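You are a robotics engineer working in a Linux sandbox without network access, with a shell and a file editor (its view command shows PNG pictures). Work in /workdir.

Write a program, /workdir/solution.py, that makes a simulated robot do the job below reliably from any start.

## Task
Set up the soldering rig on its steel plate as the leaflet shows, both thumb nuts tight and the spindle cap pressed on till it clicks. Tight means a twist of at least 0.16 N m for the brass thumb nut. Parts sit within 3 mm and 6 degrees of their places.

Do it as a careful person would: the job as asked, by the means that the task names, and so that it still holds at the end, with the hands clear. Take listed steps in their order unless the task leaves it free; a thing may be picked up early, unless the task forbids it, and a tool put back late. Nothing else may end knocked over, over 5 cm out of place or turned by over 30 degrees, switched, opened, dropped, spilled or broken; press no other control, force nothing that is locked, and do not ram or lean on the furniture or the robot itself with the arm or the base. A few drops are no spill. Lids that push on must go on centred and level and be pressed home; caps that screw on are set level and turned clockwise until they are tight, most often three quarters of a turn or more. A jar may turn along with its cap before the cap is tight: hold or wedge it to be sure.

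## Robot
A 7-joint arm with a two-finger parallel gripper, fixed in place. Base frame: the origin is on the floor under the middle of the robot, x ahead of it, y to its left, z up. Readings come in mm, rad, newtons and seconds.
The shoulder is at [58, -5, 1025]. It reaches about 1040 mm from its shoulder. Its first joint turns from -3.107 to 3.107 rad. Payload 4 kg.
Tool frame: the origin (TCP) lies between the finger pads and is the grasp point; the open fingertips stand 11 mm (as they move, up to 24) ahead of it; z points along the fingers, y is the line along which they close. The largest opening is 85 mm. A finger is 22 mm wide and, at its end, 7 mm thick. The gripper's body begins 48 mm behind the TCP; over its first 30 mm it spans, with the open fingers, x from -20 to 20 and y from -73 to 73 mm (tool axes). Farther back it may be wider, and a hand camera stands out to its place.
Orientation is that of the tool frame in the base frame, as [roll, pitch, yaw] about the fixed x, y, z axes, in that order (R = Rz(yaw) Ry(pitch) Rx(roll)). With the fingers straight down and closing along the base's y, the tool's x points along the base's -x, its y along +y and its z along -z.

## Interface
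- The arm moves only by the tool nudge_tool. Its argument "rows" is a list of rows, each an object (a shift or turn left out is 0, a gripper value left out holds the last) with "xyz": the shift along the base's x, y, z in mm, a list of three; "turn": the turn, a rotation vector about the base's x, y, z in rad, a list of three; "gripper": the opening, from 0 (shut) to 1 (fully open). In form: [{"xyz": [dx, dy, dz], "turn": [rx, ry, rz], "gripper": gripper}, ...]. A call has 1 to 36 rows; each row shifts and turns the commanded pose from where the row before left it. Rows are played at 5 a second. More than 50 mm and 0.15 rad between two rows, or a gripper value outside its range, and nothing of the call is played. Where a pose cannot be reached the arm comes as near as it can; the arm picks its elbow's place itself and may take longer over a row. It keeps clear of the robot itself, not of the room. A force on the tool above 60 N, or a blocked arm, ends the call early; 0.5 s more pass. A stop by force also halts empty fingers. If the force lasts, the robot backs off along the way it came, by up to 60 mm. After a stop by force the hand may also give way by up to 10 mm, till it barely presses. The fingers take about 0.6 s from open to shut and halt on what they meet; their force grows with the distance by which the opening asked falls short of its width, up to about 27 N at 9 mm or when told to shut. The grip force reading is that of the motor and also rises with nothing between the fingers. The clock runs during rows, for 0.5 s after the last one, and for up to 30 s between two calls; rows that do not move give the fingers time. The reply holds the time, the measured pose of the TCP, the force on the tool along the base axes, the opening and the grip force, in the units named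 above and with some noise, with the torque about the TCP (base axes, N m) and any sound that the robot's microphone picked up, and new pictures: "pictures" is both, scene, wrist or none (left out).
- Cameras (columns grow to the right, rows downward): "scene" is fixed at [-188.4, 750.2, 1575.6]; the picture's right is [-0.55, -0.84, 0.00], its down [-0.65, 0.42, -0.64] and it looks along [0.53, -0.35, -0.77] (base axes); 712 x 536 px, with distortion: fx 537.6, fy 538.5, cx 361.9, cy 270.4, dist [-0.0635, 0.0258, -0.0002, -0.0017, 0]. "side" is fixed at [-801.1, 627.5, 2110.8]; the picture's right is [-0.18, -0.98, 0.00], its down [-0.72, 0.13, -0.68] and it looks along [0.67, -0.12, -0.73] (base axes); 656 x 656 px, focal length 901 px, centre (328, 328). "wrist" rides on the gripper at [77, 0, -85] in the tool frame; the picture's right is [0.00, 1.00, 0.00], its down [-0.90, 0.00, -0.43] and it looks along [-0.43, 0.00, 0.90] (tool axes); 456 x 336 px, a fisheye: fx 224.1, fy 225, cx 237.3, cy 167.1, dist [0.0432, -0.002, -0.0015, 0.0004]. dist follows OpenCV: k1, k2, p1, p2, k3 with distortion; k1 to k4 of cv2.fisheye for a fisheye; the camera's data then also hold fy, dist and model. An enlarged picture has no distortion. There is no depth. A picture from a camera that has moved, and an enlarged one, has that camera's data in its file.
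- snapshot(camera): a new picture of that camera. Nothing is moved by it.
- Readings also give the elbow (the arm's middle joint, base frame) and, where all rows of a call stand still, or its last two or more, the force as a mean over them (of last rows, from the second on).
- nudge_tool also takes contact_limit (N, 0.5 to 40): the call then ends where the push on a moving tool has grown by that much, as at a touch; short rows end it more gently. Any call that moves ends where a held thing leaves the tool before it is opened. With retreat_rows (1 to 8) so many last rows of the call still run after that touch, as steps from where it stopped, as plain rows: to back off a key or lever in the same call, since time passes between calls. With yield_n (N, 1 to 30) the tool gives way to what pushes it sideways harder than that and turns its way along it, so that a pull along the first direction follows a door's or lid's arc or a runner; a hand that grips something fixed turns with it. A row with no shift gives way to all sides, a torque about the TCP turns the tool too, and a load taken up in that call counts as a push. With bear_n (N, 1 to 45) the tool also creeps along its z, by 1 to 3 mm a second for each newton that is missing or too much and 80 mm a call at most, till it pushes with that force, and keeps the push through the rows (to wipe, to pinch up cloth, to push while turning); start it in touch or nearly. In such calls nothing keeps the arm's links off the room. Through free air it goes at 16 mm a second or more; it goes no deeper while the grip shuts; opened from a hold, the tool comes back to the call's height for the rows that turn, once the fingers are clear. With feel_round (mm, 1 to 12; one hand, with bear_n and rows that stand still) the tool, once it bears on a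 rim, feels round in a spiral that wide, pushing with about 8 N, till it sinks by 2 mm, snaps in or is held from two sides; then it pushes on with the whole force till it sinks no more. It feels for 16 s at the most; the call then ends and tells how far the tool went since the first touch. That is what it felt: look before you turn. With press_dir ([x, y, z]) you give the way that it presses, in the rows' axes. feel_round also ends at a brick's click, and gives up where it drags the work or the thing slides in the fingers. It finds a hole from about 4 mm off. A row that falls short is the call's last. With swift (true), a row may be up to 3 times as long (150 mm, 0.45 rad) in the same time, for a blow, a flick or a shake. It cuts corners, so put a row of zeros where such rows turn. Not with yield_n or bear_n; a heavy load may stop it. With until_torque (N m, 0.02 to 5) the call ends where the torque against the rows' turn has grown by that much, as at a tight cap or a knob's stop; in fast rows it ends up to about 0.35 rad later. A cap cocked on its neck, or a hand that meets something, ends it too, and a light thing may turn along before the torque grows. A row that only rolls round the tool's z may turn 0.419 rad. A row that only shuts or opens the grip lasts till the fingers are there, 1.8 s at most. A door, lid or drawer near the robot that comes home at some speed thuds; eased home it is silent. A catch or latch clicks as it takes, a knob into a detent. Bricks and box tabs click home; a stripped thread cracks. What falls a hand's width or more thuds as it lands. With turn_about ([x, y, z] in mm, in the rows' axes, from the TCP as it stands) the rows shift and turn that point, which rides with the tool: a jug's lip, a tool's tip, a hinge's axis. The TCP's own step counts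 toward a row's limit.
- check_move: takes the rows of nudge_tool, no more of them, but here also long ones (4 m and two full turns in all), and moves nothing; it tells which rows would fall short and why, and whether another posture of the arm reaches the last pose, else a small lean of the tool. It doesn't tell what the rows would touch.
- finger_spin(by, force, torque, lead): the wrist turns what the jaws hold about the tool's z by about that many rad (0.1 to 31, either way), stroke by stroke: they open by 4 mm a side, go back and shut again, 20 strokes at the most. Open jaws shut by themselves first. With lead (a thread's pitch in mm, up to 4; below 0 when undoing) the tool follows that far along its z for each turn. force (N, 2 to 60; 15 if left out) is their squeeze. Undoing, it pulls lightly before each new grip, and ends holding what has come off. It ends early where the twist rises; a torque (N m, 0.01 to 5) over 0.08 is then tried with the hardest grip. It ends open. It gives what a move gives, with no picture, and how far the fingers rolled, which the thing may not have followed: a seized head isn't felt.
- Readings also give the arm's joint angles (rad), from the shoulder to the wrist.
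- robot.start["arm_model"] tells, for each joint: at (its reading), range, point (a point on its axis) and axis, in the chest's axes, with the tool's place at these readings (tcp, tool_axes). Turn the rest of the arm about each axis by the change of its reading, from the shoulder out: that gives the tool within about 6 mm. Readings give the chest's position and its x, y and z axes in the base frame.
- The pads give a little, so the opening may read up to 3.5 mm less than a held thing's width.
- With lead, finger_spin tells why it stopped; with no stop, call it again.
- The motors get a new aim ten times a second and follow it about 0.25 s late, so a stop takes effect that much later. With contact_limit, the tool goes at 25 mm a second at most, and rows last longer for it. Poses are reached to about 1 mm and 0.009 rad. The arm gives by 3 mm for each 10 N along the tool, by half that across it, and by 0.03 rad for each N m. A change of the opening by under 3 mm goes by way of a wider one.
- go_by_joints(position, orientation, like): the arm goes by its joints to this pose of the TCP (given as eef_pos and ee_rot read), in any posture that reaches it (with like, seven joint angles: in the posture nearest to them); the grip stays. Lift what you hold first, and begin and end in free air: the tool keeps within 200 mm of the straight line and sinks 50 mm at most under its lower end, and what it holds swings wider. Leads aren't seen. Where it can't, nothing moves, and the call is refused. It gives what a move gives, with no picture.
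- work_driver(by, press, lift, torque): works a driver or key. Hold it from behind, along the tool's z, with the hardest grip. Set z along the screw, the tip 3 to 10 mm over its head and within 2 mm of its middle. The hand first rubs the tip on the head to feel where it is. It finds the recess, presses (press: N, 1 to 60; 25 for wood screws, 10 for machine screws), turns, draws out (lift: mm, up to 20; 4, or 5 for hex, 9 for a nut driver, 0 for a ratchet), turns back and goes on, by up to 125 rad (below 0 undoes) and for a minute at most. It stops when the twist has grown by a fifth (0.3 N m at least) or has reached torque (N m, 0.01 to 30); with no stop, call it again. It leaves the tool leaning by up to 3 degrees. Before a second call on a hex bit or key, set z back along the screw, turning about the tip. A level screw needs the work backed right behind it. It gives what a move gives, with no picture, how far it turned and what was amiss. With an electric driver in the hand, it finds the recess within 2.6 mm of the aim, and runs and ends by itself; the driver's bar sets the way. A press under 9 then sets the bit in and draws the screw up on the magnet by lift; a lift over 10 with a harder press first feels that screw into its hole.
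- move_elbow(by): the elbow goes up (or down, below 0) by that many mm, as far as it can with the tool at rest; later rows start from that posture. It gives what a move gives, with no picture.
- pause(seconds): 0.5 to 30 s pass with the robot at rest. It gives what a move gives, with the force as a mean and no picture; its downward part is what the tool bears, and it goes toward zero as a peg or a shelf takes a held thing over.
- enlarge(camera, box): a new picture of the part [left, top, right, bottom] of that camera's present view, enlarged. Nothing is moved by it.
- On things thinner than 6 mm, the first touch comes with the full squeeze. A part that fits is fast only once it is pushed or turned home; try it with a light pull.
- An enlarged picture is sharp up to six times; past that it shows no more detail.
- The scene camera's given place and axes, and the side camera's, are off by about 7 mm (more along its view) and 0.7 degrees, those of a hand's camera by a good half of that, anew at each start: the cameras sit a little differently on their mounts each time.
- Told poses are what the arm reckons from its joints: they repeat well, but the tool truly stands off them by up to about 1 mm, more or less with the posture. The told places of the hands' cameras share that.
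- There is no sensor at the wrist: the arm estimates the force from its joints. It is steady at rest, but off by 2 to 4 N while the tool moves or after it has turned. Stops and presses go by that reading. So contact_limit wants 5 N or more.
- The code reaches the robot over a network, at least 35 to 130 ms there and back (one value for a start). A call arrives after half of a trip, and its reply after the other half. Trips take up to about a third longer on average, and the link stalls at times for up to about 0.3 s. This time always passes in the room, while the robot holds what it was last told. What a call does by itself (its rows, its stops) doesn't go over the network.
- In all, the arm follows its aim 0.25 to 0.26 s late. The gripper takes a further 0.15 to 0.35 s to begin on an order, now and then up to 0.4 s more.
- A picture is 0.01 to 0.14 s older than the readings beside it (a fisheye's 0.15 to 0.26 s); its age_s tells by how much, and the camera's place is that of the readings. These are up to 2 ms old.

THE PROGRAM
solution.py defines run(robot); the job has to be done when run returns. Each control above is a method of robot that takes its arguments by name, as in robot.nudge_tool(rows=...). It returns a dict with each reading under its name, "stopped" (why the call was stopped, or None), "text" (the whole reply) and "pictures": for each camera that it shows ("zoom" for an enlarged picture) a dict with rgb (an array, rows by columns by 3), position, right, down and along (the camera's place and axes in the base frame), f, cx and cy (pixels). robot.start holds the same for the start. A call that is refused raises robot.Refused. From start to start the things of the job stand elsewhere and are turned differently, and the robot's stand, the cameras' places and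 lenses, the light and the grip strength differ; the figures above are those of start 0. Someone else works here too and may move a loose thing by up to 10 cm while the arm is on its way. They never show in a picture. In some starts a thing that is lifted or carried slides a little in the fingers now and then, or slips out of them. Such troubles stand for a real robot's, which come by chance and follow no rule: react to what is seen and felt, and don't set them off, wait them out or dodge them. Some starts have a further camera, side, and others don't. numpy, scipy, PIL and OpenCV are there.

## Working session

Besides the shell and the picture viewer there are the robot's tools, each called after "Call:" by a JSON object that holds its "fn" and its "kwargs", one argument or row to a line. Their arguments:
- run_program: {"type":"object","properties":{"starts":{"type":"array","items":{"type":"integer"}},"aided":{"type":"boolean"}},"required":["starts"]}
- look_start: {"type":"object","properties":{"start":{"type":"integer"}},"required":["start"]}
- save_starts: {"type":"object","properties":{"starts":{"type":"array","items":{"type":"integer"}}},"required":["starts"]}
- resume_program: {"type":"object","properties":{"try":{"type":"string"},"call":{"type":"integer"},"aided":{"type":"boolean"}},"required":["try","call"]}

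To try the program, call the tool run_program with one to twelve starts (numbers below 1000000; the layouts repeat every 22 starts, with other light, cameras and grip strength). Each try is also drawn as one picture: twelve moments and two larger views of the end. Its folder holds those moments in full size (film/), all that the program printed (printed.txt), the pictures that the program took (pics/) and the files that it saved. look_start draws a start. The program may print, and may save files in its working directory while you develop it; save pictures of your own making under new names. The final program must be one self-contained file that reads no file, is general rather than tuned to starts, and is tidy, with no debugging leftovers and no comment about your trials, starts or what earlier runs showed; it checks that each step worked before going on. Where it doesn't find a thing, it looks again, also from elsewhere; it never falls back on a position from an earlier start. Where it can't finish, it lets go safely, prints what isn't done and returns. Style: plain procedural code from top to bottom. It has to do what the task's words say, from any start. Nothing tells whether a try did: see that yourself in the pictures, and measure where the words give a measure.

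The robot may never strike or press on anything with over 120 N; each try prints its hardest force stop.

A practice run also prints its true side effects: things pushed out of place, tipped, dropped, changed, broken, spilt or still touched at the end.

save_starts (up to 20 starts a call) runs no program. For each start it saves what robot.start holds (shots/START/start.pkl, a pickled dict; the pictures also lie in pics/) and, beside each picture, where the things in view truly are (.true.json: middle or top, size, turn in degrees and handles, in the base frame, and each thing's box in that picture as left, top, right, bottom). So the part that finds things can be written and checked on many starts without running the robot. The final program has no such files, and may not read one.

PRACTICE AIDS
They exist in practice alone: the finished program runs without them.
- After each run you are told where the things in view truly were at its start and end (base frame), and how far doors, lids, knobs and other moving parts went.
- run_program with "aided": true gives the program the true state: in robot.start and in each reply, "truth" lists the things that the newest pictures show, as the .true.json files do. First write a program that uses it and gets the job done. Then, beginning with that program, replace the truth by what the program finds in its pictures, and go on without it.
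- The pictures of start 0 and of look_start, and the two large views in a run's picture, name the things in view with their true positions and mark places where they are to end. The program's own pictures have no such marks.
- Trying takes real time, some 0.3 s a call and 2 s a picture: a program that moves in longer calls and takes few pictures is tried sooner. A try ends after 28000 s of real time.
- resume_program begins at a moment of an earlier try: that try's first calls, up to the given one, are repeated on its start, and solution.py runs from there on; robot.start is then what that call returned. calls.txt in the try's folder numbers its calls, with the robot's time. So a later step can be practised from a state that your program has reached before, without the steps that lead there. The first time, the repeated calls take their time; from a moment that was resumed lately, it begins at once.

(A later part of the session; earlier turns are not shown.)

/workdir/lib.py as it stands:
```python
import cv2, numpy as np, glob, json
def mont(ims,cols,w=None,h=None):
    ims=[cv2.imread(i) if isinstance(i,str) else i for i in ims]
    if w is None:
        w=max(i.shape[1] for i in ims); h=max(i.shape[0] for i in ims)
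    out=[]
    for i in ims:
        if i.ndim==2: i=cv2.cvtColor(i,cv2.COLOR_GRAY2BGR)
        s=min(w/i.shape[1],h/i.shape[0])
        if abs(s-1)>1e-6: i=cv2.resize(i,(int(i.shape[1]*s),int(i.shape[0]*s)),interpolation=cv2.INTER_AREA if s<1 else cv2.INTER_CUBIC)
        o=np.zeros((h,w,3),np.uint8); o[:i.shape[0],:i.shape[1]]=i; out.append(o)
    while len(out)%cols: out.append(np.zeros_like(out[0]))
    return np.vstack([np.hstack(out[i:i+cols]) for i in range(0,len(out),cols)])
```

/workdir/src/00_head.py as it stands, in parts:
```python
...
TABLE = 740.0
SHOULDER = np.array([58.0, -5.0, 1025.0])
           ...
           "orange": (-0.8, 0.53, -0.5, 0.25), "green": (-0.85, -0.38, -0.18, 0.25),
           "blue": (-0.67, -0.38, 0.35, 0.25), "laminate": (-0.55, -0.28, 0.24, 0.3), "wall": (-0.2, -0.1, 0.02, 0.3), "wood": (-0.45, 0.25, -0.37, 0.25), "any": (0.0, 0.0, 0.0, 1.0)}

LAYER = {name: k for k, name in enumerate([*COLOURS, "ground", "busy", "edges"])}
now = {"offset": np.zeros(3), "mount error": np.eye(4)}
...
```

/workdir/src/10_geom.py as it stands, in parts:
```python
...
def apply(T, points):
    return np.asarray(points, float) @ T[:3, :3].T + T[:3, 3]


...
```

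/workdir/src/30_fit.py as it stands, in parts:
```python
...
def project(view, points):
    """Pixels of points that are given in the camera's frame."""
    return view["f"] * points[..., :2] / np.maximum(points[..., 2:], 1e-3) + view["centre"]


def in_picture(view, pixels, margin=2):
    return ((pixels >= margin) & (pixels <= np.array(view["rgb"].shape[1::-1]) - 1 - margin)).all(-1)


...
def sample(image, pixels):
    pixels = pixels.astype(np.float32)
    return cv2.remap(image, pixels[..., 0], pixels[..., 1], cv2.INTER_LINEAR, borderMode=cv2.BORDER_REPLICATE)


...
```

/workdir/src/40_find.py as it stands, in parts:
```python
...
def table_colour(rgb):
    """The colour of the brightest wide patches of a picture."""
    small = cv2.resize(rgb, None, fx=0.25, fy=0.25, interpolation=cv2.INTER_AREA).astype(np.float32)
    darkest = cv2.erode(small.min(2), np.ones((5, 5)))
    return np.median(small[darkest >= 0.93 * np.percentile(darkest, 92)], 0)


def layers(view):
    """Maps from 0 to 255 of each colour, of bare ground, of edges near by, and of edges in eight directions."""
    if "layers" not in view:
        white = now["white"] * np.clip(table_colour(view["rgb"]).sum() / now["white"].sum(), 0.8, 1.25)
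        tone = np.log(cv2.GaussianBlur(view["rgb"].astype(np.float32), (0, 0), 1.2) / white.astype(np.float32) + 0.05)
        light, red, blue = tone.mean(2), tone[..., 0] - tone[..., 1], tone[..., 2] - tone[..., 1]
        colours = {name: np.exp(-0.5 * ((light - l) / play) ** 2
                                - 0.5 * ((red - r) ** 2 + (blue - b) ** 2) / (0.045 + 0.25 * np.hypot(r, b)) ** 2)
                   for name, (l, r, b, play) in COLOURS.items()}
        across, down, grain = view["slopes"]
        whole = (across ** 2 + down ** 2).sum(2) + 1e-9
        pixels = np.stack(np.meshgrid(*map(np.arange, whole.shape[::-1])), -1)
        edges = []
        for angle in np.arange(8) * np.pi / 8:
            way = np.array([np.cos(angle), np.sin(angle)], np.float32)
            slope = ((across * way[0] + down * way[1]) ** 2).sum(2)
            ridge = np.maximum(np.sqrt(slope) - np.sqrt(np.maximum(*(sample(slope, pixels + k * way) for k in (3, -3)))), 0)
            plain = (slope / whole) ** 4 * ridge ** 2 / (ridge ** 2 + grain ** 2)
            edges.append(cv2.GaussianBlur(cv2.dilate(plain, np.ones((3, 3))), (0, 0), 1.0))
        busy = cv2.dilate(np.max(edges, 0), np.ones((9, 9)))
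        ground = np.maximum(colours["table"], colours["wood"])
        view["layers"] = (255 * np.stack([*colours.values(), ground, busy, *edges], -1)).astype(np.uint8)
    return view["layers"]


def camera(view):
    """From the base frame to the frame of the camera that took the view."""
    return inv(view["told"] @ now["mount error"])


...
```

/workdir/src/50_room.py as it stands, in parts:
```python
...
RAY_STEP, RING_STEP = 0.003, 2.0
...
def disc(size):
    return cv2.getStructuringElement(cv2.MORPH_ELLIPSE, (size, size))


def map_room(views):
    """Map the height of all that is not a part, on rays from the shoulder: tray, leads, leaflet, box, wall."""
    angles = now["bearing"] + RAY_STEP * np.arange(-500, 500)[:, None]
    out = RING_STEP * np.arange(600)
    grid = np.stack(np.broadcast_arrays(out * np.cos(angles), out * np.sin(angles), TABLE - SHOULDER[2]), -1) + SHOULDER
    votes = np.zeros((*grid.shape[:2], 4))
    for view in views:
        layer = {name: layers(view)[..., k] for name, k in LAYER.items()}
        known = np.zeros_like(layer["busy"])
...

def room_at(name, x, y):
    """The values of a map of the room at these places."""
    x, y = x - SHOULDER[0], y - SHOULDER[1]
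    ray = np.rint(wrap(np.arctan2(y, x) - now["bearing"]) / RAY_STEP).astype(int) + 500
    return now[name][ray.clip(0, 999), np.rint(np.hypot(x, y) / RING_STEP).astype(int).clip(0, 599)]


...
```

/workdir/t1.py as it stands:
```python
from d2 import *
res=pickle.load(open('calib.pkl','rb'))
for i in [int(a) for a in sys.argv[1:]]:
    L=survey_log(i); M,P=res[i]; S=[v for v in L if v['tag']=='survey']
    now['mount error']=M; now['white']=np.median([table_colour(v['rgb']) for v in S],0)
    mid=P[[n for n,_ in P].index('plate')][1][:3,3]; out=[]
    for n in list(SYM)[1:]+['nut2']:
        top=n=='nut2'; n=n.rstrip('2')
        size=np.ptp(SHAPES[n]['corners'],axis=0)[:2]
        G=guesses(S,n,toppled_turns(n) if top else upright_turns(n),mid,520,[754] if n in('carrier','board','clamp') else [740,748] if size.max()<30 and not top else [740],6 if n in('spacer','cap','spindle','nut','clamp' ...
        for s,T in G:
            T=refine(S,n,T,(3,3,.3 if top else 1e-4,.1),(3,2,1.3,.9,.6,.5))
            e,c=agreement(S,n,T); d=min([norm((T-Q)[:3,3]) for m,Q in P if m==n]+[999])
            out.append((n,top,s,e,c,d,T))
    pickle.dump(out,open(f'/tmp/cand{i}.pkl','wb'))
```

```bash
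cd /workdir && export MALLOC_MMAP_THRESHOLD_=2000000000 MALLOC_TRIM_THRESHOLD_=2000000000 OMP_NUM_THREADS=1 OPENBLAS_NUM_THREADS=1 && python - <<'E'
import re
s=open('src/00_head.py').read()
s=s.replace('''"laminate": (-0.55, -0.28, 0.24, 0.3), "wall": (-0.2, -0.1, 0.02, 0.3), "wood": (-0.45, 0.25, -0.37, 0.25), "any": (0.0, 0.0, 0.0, 1.0)}
''','''"laminate": (-0.55, -0.28, 0.24, 0.3), "wood": (-0.43, 0.2, -0.3, 0.25),
           "any": (0.0, 0.0, 0.0, 1.0)}
''')
open('src/00_head.py','w').write(s)
s=open('src/40_find.py').read()
s=s.replace('''def layers(view):
''','''def tones(view, blur):
    """A picture's brightness, red over green and blue over green against the table's, as logarithms."""
    white = now["white"] * np.clip(table_colour(view["rgb"]).sum() / now["white"].sum(), 0.8, 1.25)
    tone = np.log(cv2.GaussianBlur(view["rgb"].astype(np.float32), (0, 0), blur) / white.astype(np.float32) + 0.05)
    return tone.mean(2), tone[..., 0] - tone[..., 1], tone[..., 2] - tone[..., 1]


def layers(view):
''')
a=s.index('        white = now["white"]',s.index('def layers')); b=s.index('        colours = {')
s=s[:a]+'        light, red, blue = tones(view, 1.2)\n'+s[b:]
open('src/40_find.py','w').write(s)
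s=open('src/50_room.py').read()
a=s.index('def map_room'); b=s.index('def room_at')
s=s[:a]+'''def outline_of(view, some):
    """The pixels that these things cover, with a margin."""
    covered = np.zeros(view["rgb"].shape[:2], np.uint8)
    for thing in some:
        corners = project(view, apply(camera(view) @ thing["pose"], SHAPES[thing["name"]]["corners"]))
        cv2.fillConvexPoly(covered, cv2.convexHull(corners.clip(-2000, 2000).astype(np.int32)), 1)
    return cv2.dilate(covered, disc(17)) > 0


def behind_walls(places, table, wall):
    """Which places lie behind a wall: a straight edge of the table with the wall's colour beyond it."""
    behind = np.zeros(table.shape, bool)
    hull = cv2.convexHull(places[table].astype(np.float32))[:, 0]
    angles = np.radians(np.arange(0, 360, 0.5))
    ways = np.c_[np.cos(angles), np.sin(angles)]
    edge = (hull @ ways.T).max(0)
    for _ in range(2):
        depth = places[wall & ~behind][::5] @ ways.T - edge
        count = ((depth > 0) & (depth < 40)).sum(0) * (edge > ways @ SHOULDER[:2] + 100)
        if count.max() > 300:
            behind |= places @ ways[count.argmax()] > edge[count.argmax()] + 12
    return behind


def map_room(views):
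    """Map the height of all that is not a part, on rays from the shoulder: tray, leads, leaflet, box, wall."""
    angles = now["bearing"] + RAY_STEP * np.arange(-500, 500)[:, None]
    out = RING_STEP * np.arange(600)
    grid = np.stack(np.broadcast_arrays(out * np.cos(angles), out * np.sin(angles), TABLE - SHOULDER[2]), -1) + SHOULDER
    votes = np.zeros((*grid.shape[:2], 4))
    for view in views:
        light, red, _ = tones(view, 2.5)
        known, calm = outline_of(view, things), layers(view)[..., LAYER["busy"]] < 110
        wood, bare = (np.abs(red - 0.21) < 0.11) & (light > -1), (np.abs(red) < 0.04) & (light > -0.8)
        wide = cv2.morphologyEx((known | wood | bare & calm).astype(np.uint8), cv2.MORPH_OPEN, disc(35))
        marks = np.dstack([known | (wood | bare) & calm, wide, wood & ~known, (np.abs(red + 0.1) < 0.055) & calm & ~known])
        pixels = project(view, apply(camera(view), grid))
        votes += sample(marks, pixels) * in_picture(view, pixels)[..., None]
    plain, wide, wood, wall = (votes > 0).transpose(2, 0, 1)
    _, label, stats, _ = cv2.connectedComponentsWithStats(cv2.dilate(wide.astype(np.uint8), disc(7)))
    table = wide & (label == 1 + stats[1:, cv2.CC_STAT_AREA].argmax())
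    behind = behind_walls(grid[..., :2], table, wall)
    beyond_front = (np.cumsum(table, 1) > 0) & ~cv2.dilate(behind.astype(np.uint8), disc(21)).astype(bool)
    small = cv2.distanceTransform((~plain & beyond_front).astype(np.uint8), cv2.DIST_L2, 5) * RING_STEP
    big = cv2.morphologyEx((~table & beyond_front).astype(np.uint8), cv2.MORPH_OPEN, disc(27))
    run_in = np.cumsum(big, 1)
    run_in -= np.maximum.accumulate(run_in * (1 - big), 1)
    now["room"] = np.max([8 * (wood & beyond_front), np.clip(5 * small - 20, 8, 30) * (small > 0),
                          np.maximum(80, 1.9 * RING_STEP * run_in) * big, 500 * behind], 0)
    now["table"] = table & (now["room"] == 0)


'''+s[b:]
open('src/50_room.py','w').write(s)
E
cat > /tmp/j.sh <<'E'
python t1.py $@; python t2.py $@
E
(bash /tmp/j.sh 5 13 > /tmp/o1 2>&1; python t2.py 0 1 2 3 4 6 7 8 >>/tmp/o1 2>&1) & python t2.py 9 10 11 12 14 15 16 17 18 19; wait; cat /tmp/o1; python -c "
from lib import *
cv2.imwrite('/tmp/a.png',mont([f'/tmp/h{i}.png' for i in range(20)],4,400,290))"
```

```text
9 10.597915649414062 0.42219972610473633
10 6.203670024871826 0.42449259757995605
11 5.607546806335449 0.40488219261169434
12 5.205381393432617 0.39720630645751953
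14 5.291061639785767 0.40880823135375977
15 5.463050842285156 0.41012001037597656
16 5.552723407745361 0.4214038848876953
17 5.42757773399353 0.40700459480285645
18 5.446992635726929 0.40090465545654297
19 5.6628241539001465 0.4061264991760254
5 9.351803064346313 0.4249606132507324
13 6.524125576019287 0.4798777103424072
0 11.049319744110107 0.48739075660705566
1 7.004030227661133 0.45006251335144043
2 5.986325740814209 0.42618513107299805
3 6.055620908737183 0.4199068546295166
4 6.485089302062988 0.419964075088501
6 5.8945417404174805 0.4249272346496582
7 6.17263126373291 0.5028283596038818
8 6.975127458572388 0.581190824508667
```

View /tmp/a.png

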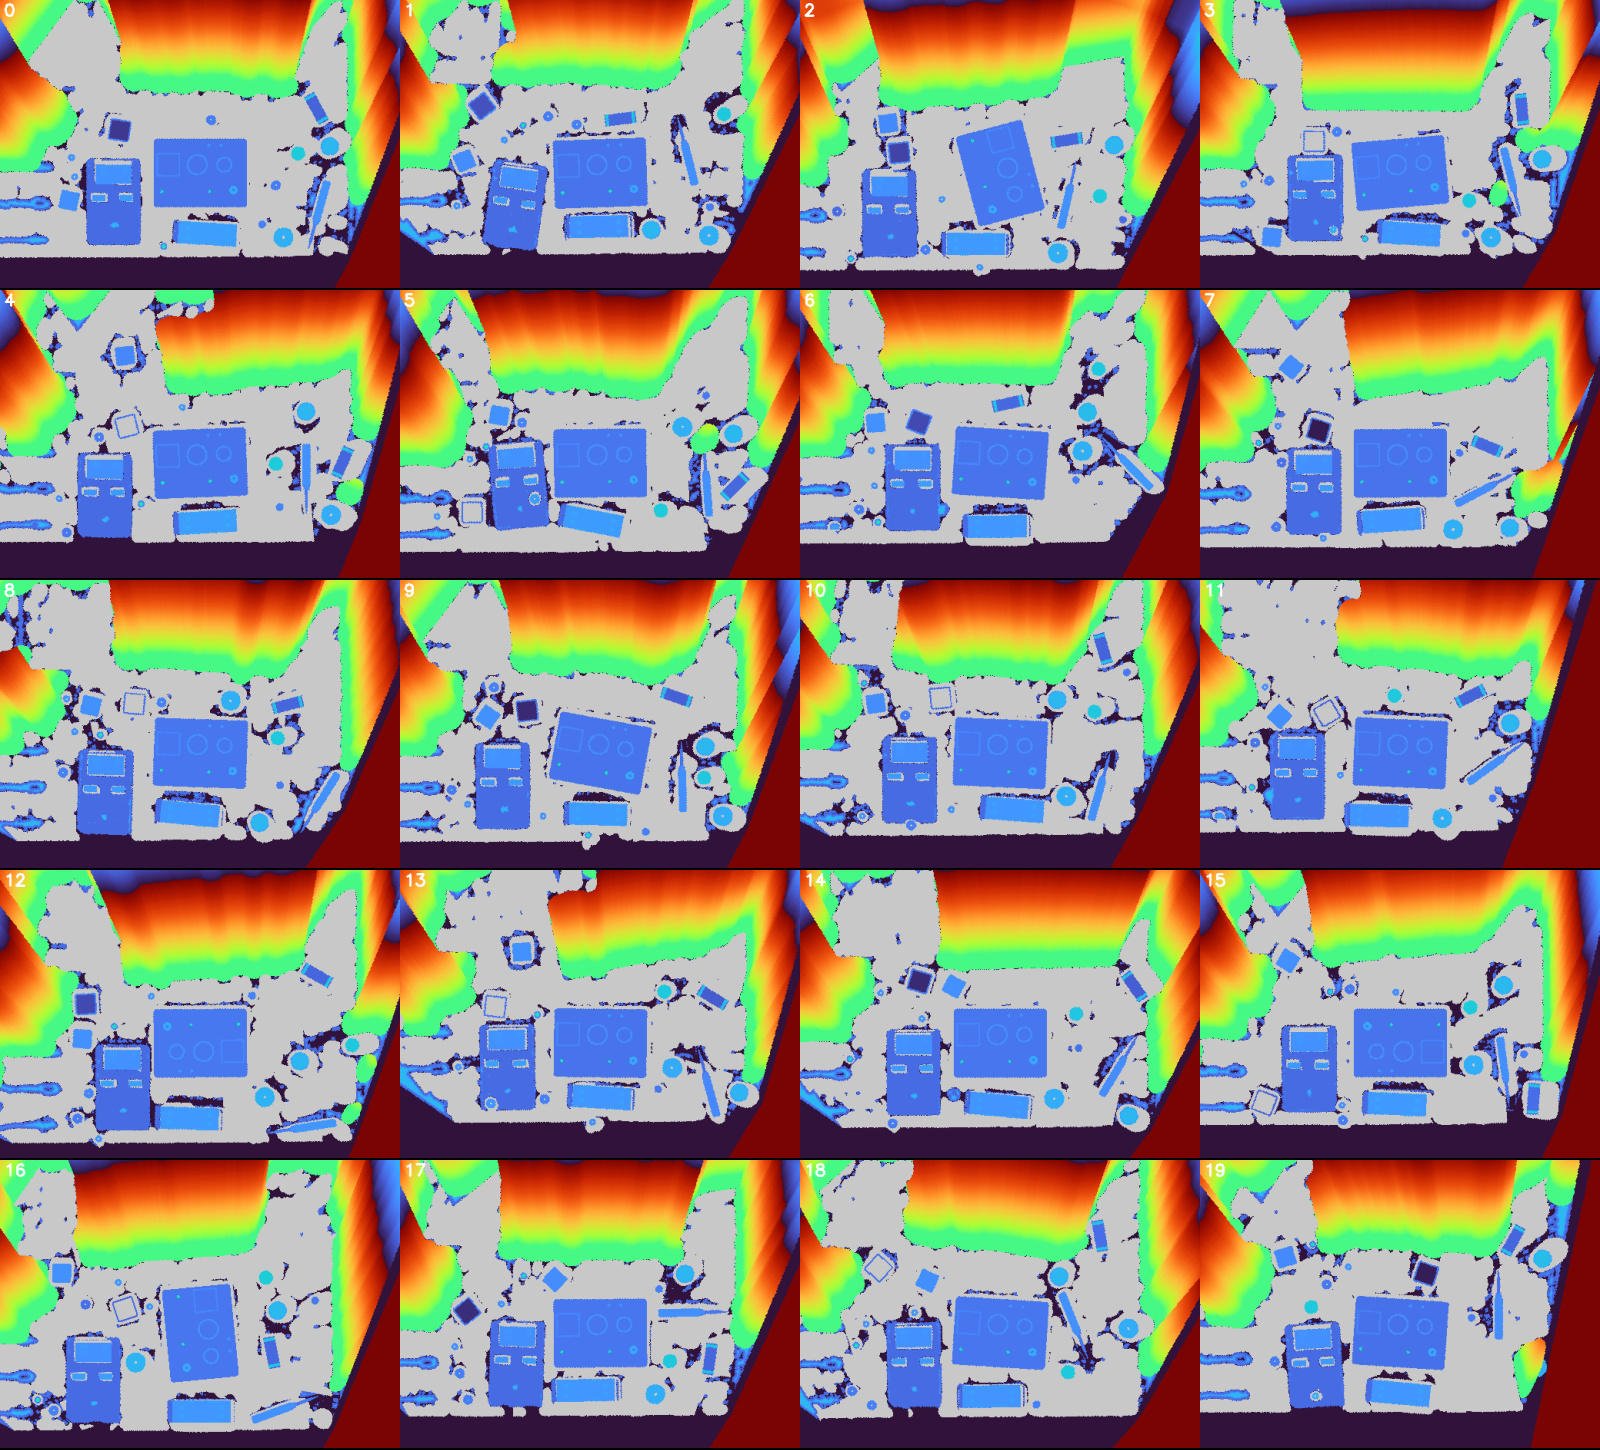

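```bash
cd /workdir && export MALLOC_MMAP_THRESHOLD_=2000000000 MALLOC_TRIM_THRESHOLD_=2000000000 OMP_NUM_THREADS=1 OPENBLAS_NUM_THREADS=1 && python - <<'E'
s=open('src/50_room.py').read()
a=s.index('def behind_walls'); b=s.index('def room_at')
s=s[:a]+'''def behind_walls(places, bare, wall):
    """Which places lie behind a wall: beyond a straight line at which the table's colour gives way to the wall's."""
    behind = np.zeros(bare.shape, bool)
    angles = np.radians(np.arange(0, 360, 1.0))
    for _ in range(2):
        sides = [(places[side & ~behind][::3] - SHOULDER[:2]) for side in (bare, wall)]
        lines = []
        for way in np.c_[np.cos(angles), np.sin(angles)]:
            lead = np.subtract(*(np.histogram(side @ way, 300, (0, 1200))[0] for side in sides))
            band = np.convolve(lead, np.ones(6), "valid")
            step = np.minimum(band[:-6], -band[6:])[25:]
            lines.append((step.max(), 4 * (step.argmax() + 31), *way))
        step, distance, *way = max(lines)
        if step > 150:
            behind |= (places - SHOULDER[:2]) @ way > distance + 12
    return behind


def map_room(views):
    """Map the height of all that is not a part, on rays from the shoulder: tray, leads, leaflet, box, wall."""
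    angles = now["bearing"] + RAY_STEP * np.arange(-500, 500)[:, None]
    out = RING_STEP * np.arange(600)
    grid = np.stack(np.broadcast_arrays(out * np.cos(angles), out * np.sin(angles), TABLE - SHOULDER[2]), -1) + SHOULDER
    votes = np.zeros((*grid.shape[:2], 5))
    for view in views:
        light, red, _ = tones(view, 3.0)
        calm = cv2.dilate(np.abs(tones(view, 1.2)[0] - light), disc(9)) < 0.035
        known = outline_of(view, things)
        wood, bare = (np.abs(red - 0.21) < 0.11) & (light > -1), (np.abs(red) < 0.04) & (light > -0.8)
        wide = cv2.morphologyEx((known | wood | bare & calm).astype(np.uint8), cv2.MORPH_OPEN, disc(35))
        marks = np.dstack([known | (wood | bare) & calm, wide, wood & ~known, bare & calm & ~known,
                           (np.abs(red + 0.1) < 0.06) & calm & ~known])
        pixels = project(view, apply(camera(view), grid))
        votes += sample(marks, pixels) * in_picture(view, pixels)[..., None]
    plain, wide, wood, bare, wall = (votes > 0).transpose(2, 0, 1)
    behind = behind_walls(grid[..., :2], bare, wall)
    _, label, stats, _ = cv2.connectedComponentsWithStats((wide & ~behind).astype(np.uint8))
    table = label == 1 + stats[1:, cv2.CC_STAT_AREA].argmax()
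    beyond_front = (np.cumsum(table, 1) > 0) & ~cv2.dilate(behind.astype(np.uint8), disc(21)).astype(bool)
    small = cv2.distanceTransform((~plain & beyond_front).astype(np.uint8), cv2.DIST_L2, 5) * RING_STEP
    big = cv2.morphologyEx((~table & beyond_front).astype(np.uint8), cv2.MORPH_OPEN, disc(27))
    run_in = np.cumsum(big, 1)
    run_in -= np.maximum.accumulate(run_in * (1 - big), 1)
    now["room"] = np.max([8 * (wood & beyond_front), np.clip(5 * small - 20, 8, 30) * (small > 0),
                          np.maximum(80, 1.9 * RING_STEP * run_in) * big, 500 * behind], 0)
    now["table"] = table & (now["room"] == 0)


'''+s[b:]
open('src/50_room.py','w').write(s)
E
(python t2.py 0 1 2 3 4 6 7 8 5 13 >/tmp/o1 2>&1) & python t2.py 9 10 11 12 14 15 16 17 18 19 | tail -1; wait; tail -1 /tmp/o1; python -c "
from lib import *
cv2.imwrite('/tmp/a.png',mont([f'/tmp/h{i}.png' for i in range(20)],4,400,290))"
```

```text
19 3.215041399002075 0.43985581398010254
13 2.310410499572754 0.47527551651000977
```

View /tmp/a.png

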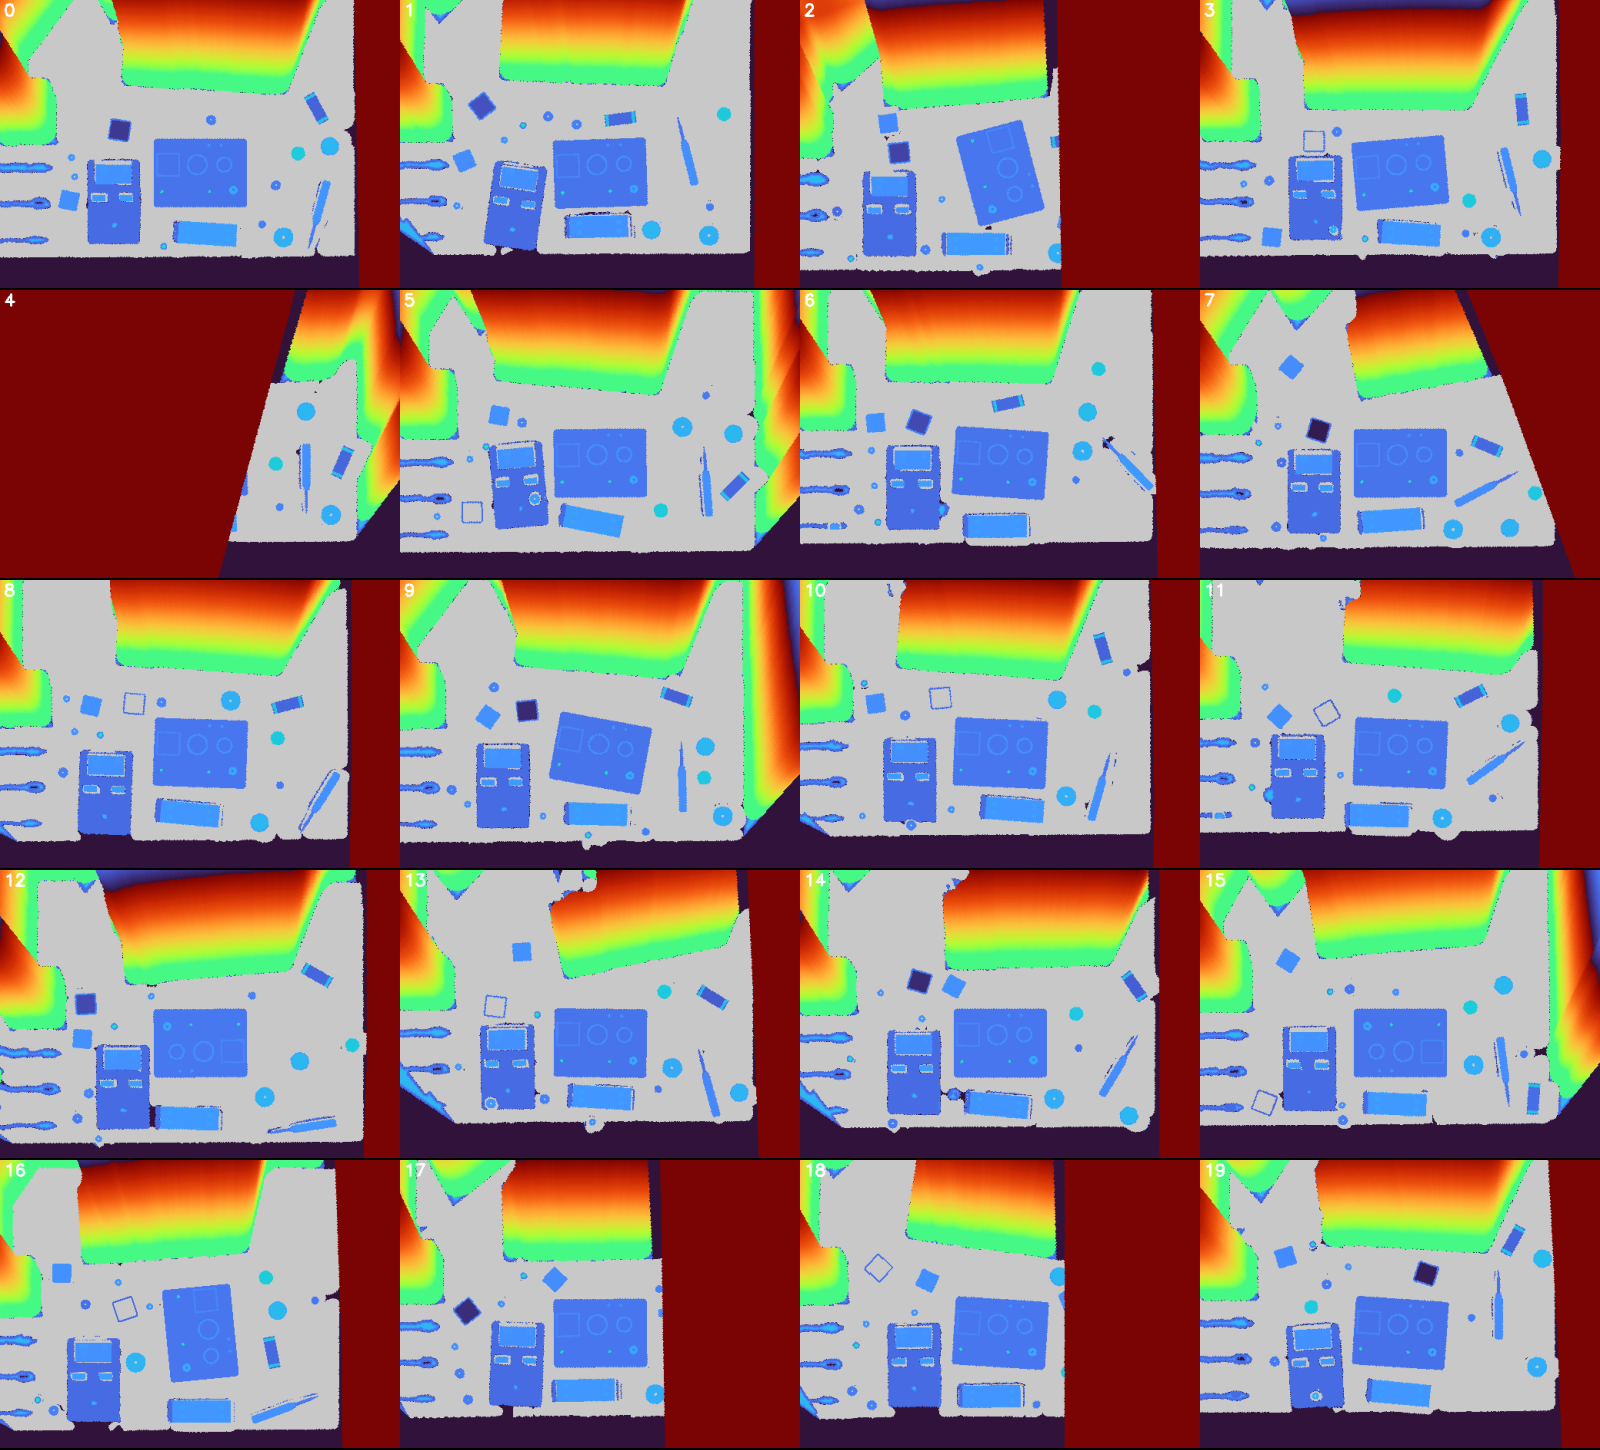

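```bash
cd /workdir && export MALLOC_MMAP_THRESHOLD_=2000000000 MALLOC_TRIM_THRESHOLD_=2000000000 OMP_NUM_THREADS=1 OPENBLAS_NUM_THREADS=1 && python - <<'E'
s=open('src/50_room.py').read()
a=s.index('def behind_walls'); b=s.index('def map_room')
s=s[:a]+'''def behind_walls(places, table, wall):
    """Which places lie behind a wall: beyond a straight edge of the table that has the wall's colour next to it."""
    behind = np.zeros(table.shape, bool)
    rim = table & grown(~table, 3) & grown(wall & ~table, 25)
    angles = np.radians(np.arange(0, 360, 0.5))
    ways = np.c_[np.cos(angles), np.sin(angles)]
    farthest = np.percentile(places[table][::40] @ ways.T, 97, axis=0)
    for _ in range(2):
        spots = places[rim & ~grown(behind, 31)]
        counts = np.array([np.histogram(spots @ way, 400, (0, 1200))[0] for way in ways])
        counts *= 3 * np.arange(400) > np.maximum(farthest, 100)[:, None]
        way, step = np.unravel_index(counts.argmax(), counts.shape)
        if counts.max() > 40:
            behind |= places @ ways[way] > 3 * step + 15
    return behind


'''+s[b:]
s=s.replace('''def outline_of''','''def grown(mask, size):
    return cv2.dilate(mask.astype(np.uint8), disc(size)) > 0


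def outline_of''').replace("cv2.dilate(covered, disc(17)) > 0","grown(covered, 17)")
s=s.replace("wide, wood & ~known, bare & calm & ~known,\n                           (np.abs","wide, wood & ~known, (np.abs").replace("grid.shape[:2], 5","grid.shape[:2], 4")
s=s.replace('''    plain, wide, wood, bare, wall = (votes > 0).transpose(2, 0, 1)
    behind = behind_walls(grid[..., :2], bare, wall)
''','''    plain, wide, wood, wall = (votes > 0).transpose(2, 0, 1)
''').replace("(wide & ~behind)","wide").replace('''    beyond_front = (np.cumsum(table, 1) > 0) & ~cv2.dilate(behind.astype(np.uint8), disc(21)).astype(bool)''','''    behind = behind_walls((grid - SHOULDER)[..., :2], table, wall)
    beyond_front = (np.cumsum(table, 1) > 0) & ~grown(behind, 21)''')
open('src/50_room.py','w').write(s)
E
(python t2.py 0 1 2 3 4 6 7 8 5 13 >/tmp/o1 2>&1) & python t2.py 9 10 11 12 14 15 16 17 18 19 | tail -1; wait; tail -1 /tmp/o1; python -c "
from lib import *
cv2.imwrite('/tmp/a.png',mont([f'/tmp/h{i}.png' for i in range(20)],5,260,188))"
```

```text
19 1.7211718559265137 0.4003169536590576
13 1.8137507438659668 0.8197424411773682
```

View /tmp/a.png

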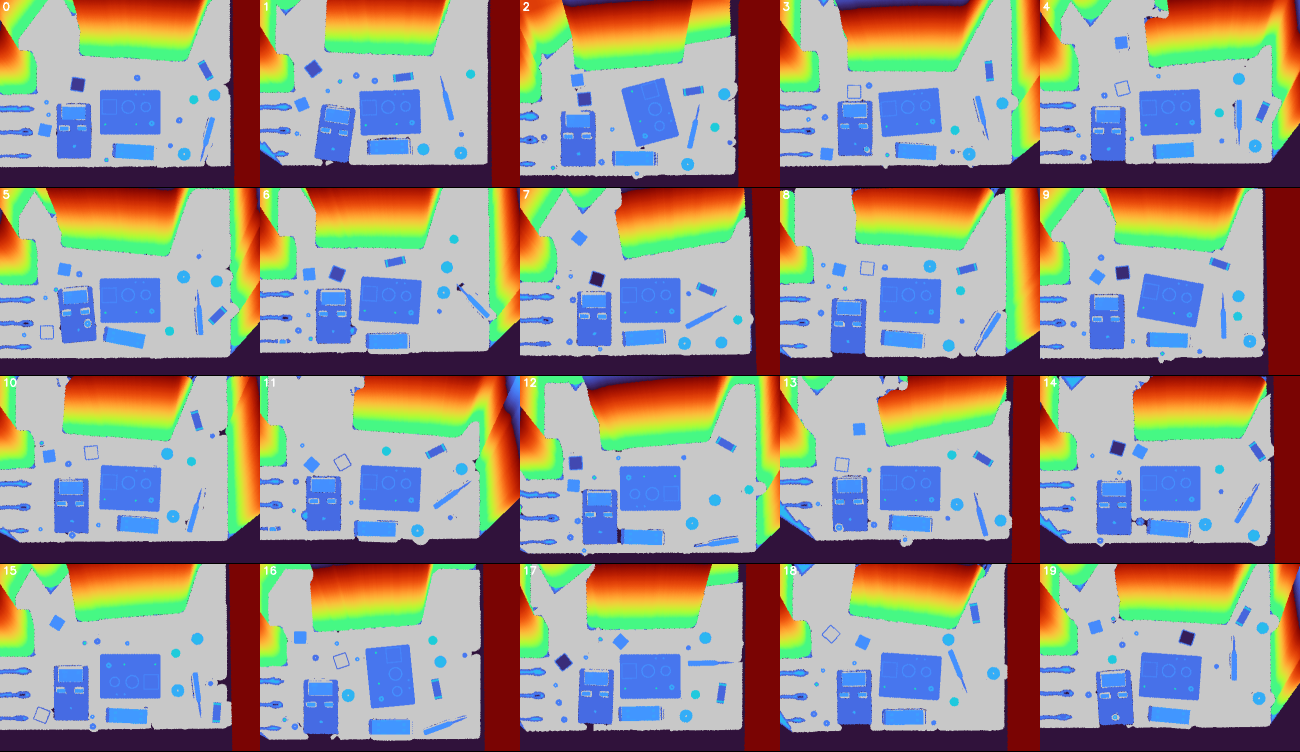

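```bash
cd /workdir && export MALLOC_MMAP_THRESHOLD_=2000000000 MALLOC_TRIM_THRESHOLD_=2000000000 OMP_NUM_THREADS=1 OPENBLAS_NUM_THREADS=1 && cp src/50_room.py /tmp/50.bak && sed -i 's/        if counts.max() > 40:/        print(counts.max(),way\/2,3*step,rim.sum(),(table \& grown(~table,3)).sum()); cv2.imwrite("\/tmp\/w.png",np.dstack([table,wall,rim]).astype("u1")*200)\n&/' src/50_room.py && python t2.py 0 3 4 10 && cp /tmp/50.bak src/50_room.py
```

```text
74 315.5 330 559 3170
7 99.0 915 559 3170
0 2.7654244899749756 1.3178133964538574
14 290.0 102 629 3967
14 290.0 102 629 3967
3 1.6673979759216309 0.7454879283905029
25 316.5 294 540 3174
25 316.5 294 540 3174
4 1.6534957885742188 0.4124181270599365
43 44.5 927 653 3579
37 314.5 318 653 3579
10 1.6722033023834229 0.48001646995544434
```

View /tmp/w.png

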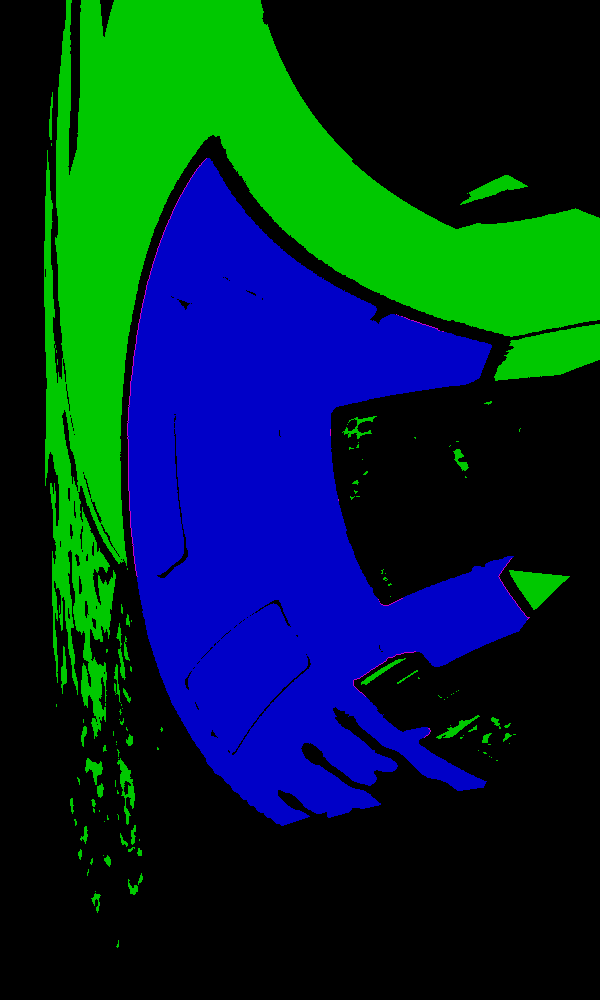

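```bash
cd /workdir && export MALLOC_MMAP_THRESHOLD_=2000000000 MALLOC_TRIM_THRESHOLD_=2000000000 OMP_NUM_THREADS=1 OPENBLAS_NUM_THREADS=1 && sed -i 's/grown(wall \& ~table, 25)/grown(wall \& ~table, 61)/; s/3 \* step + 15/3 * step + 22/; s/~grown(behind, 31)/~grown(behind, 41)/; s/~grown(behind, 21)/~grown(behind, 35)/' src/50_room.py && (python t2.py 0 1 2 3 4 6 7 8 5 13 >/tmp/o1 2>&1) & cd /workdir; python t2.py 9 10 11 12 14 15 16 17 18 19 | tail -1; wait; tail -1 /tmp/o1; python -c "
from lib import *
cv2.imwrite('/tmp/a.png',mont([f'/tmp/h{i}.png' for i in range(20)],5,220,159))"
```

```text
19 2.1027979850769043 0.9118614196777344
13 1.8867573738098145 0.4320404529571533
```

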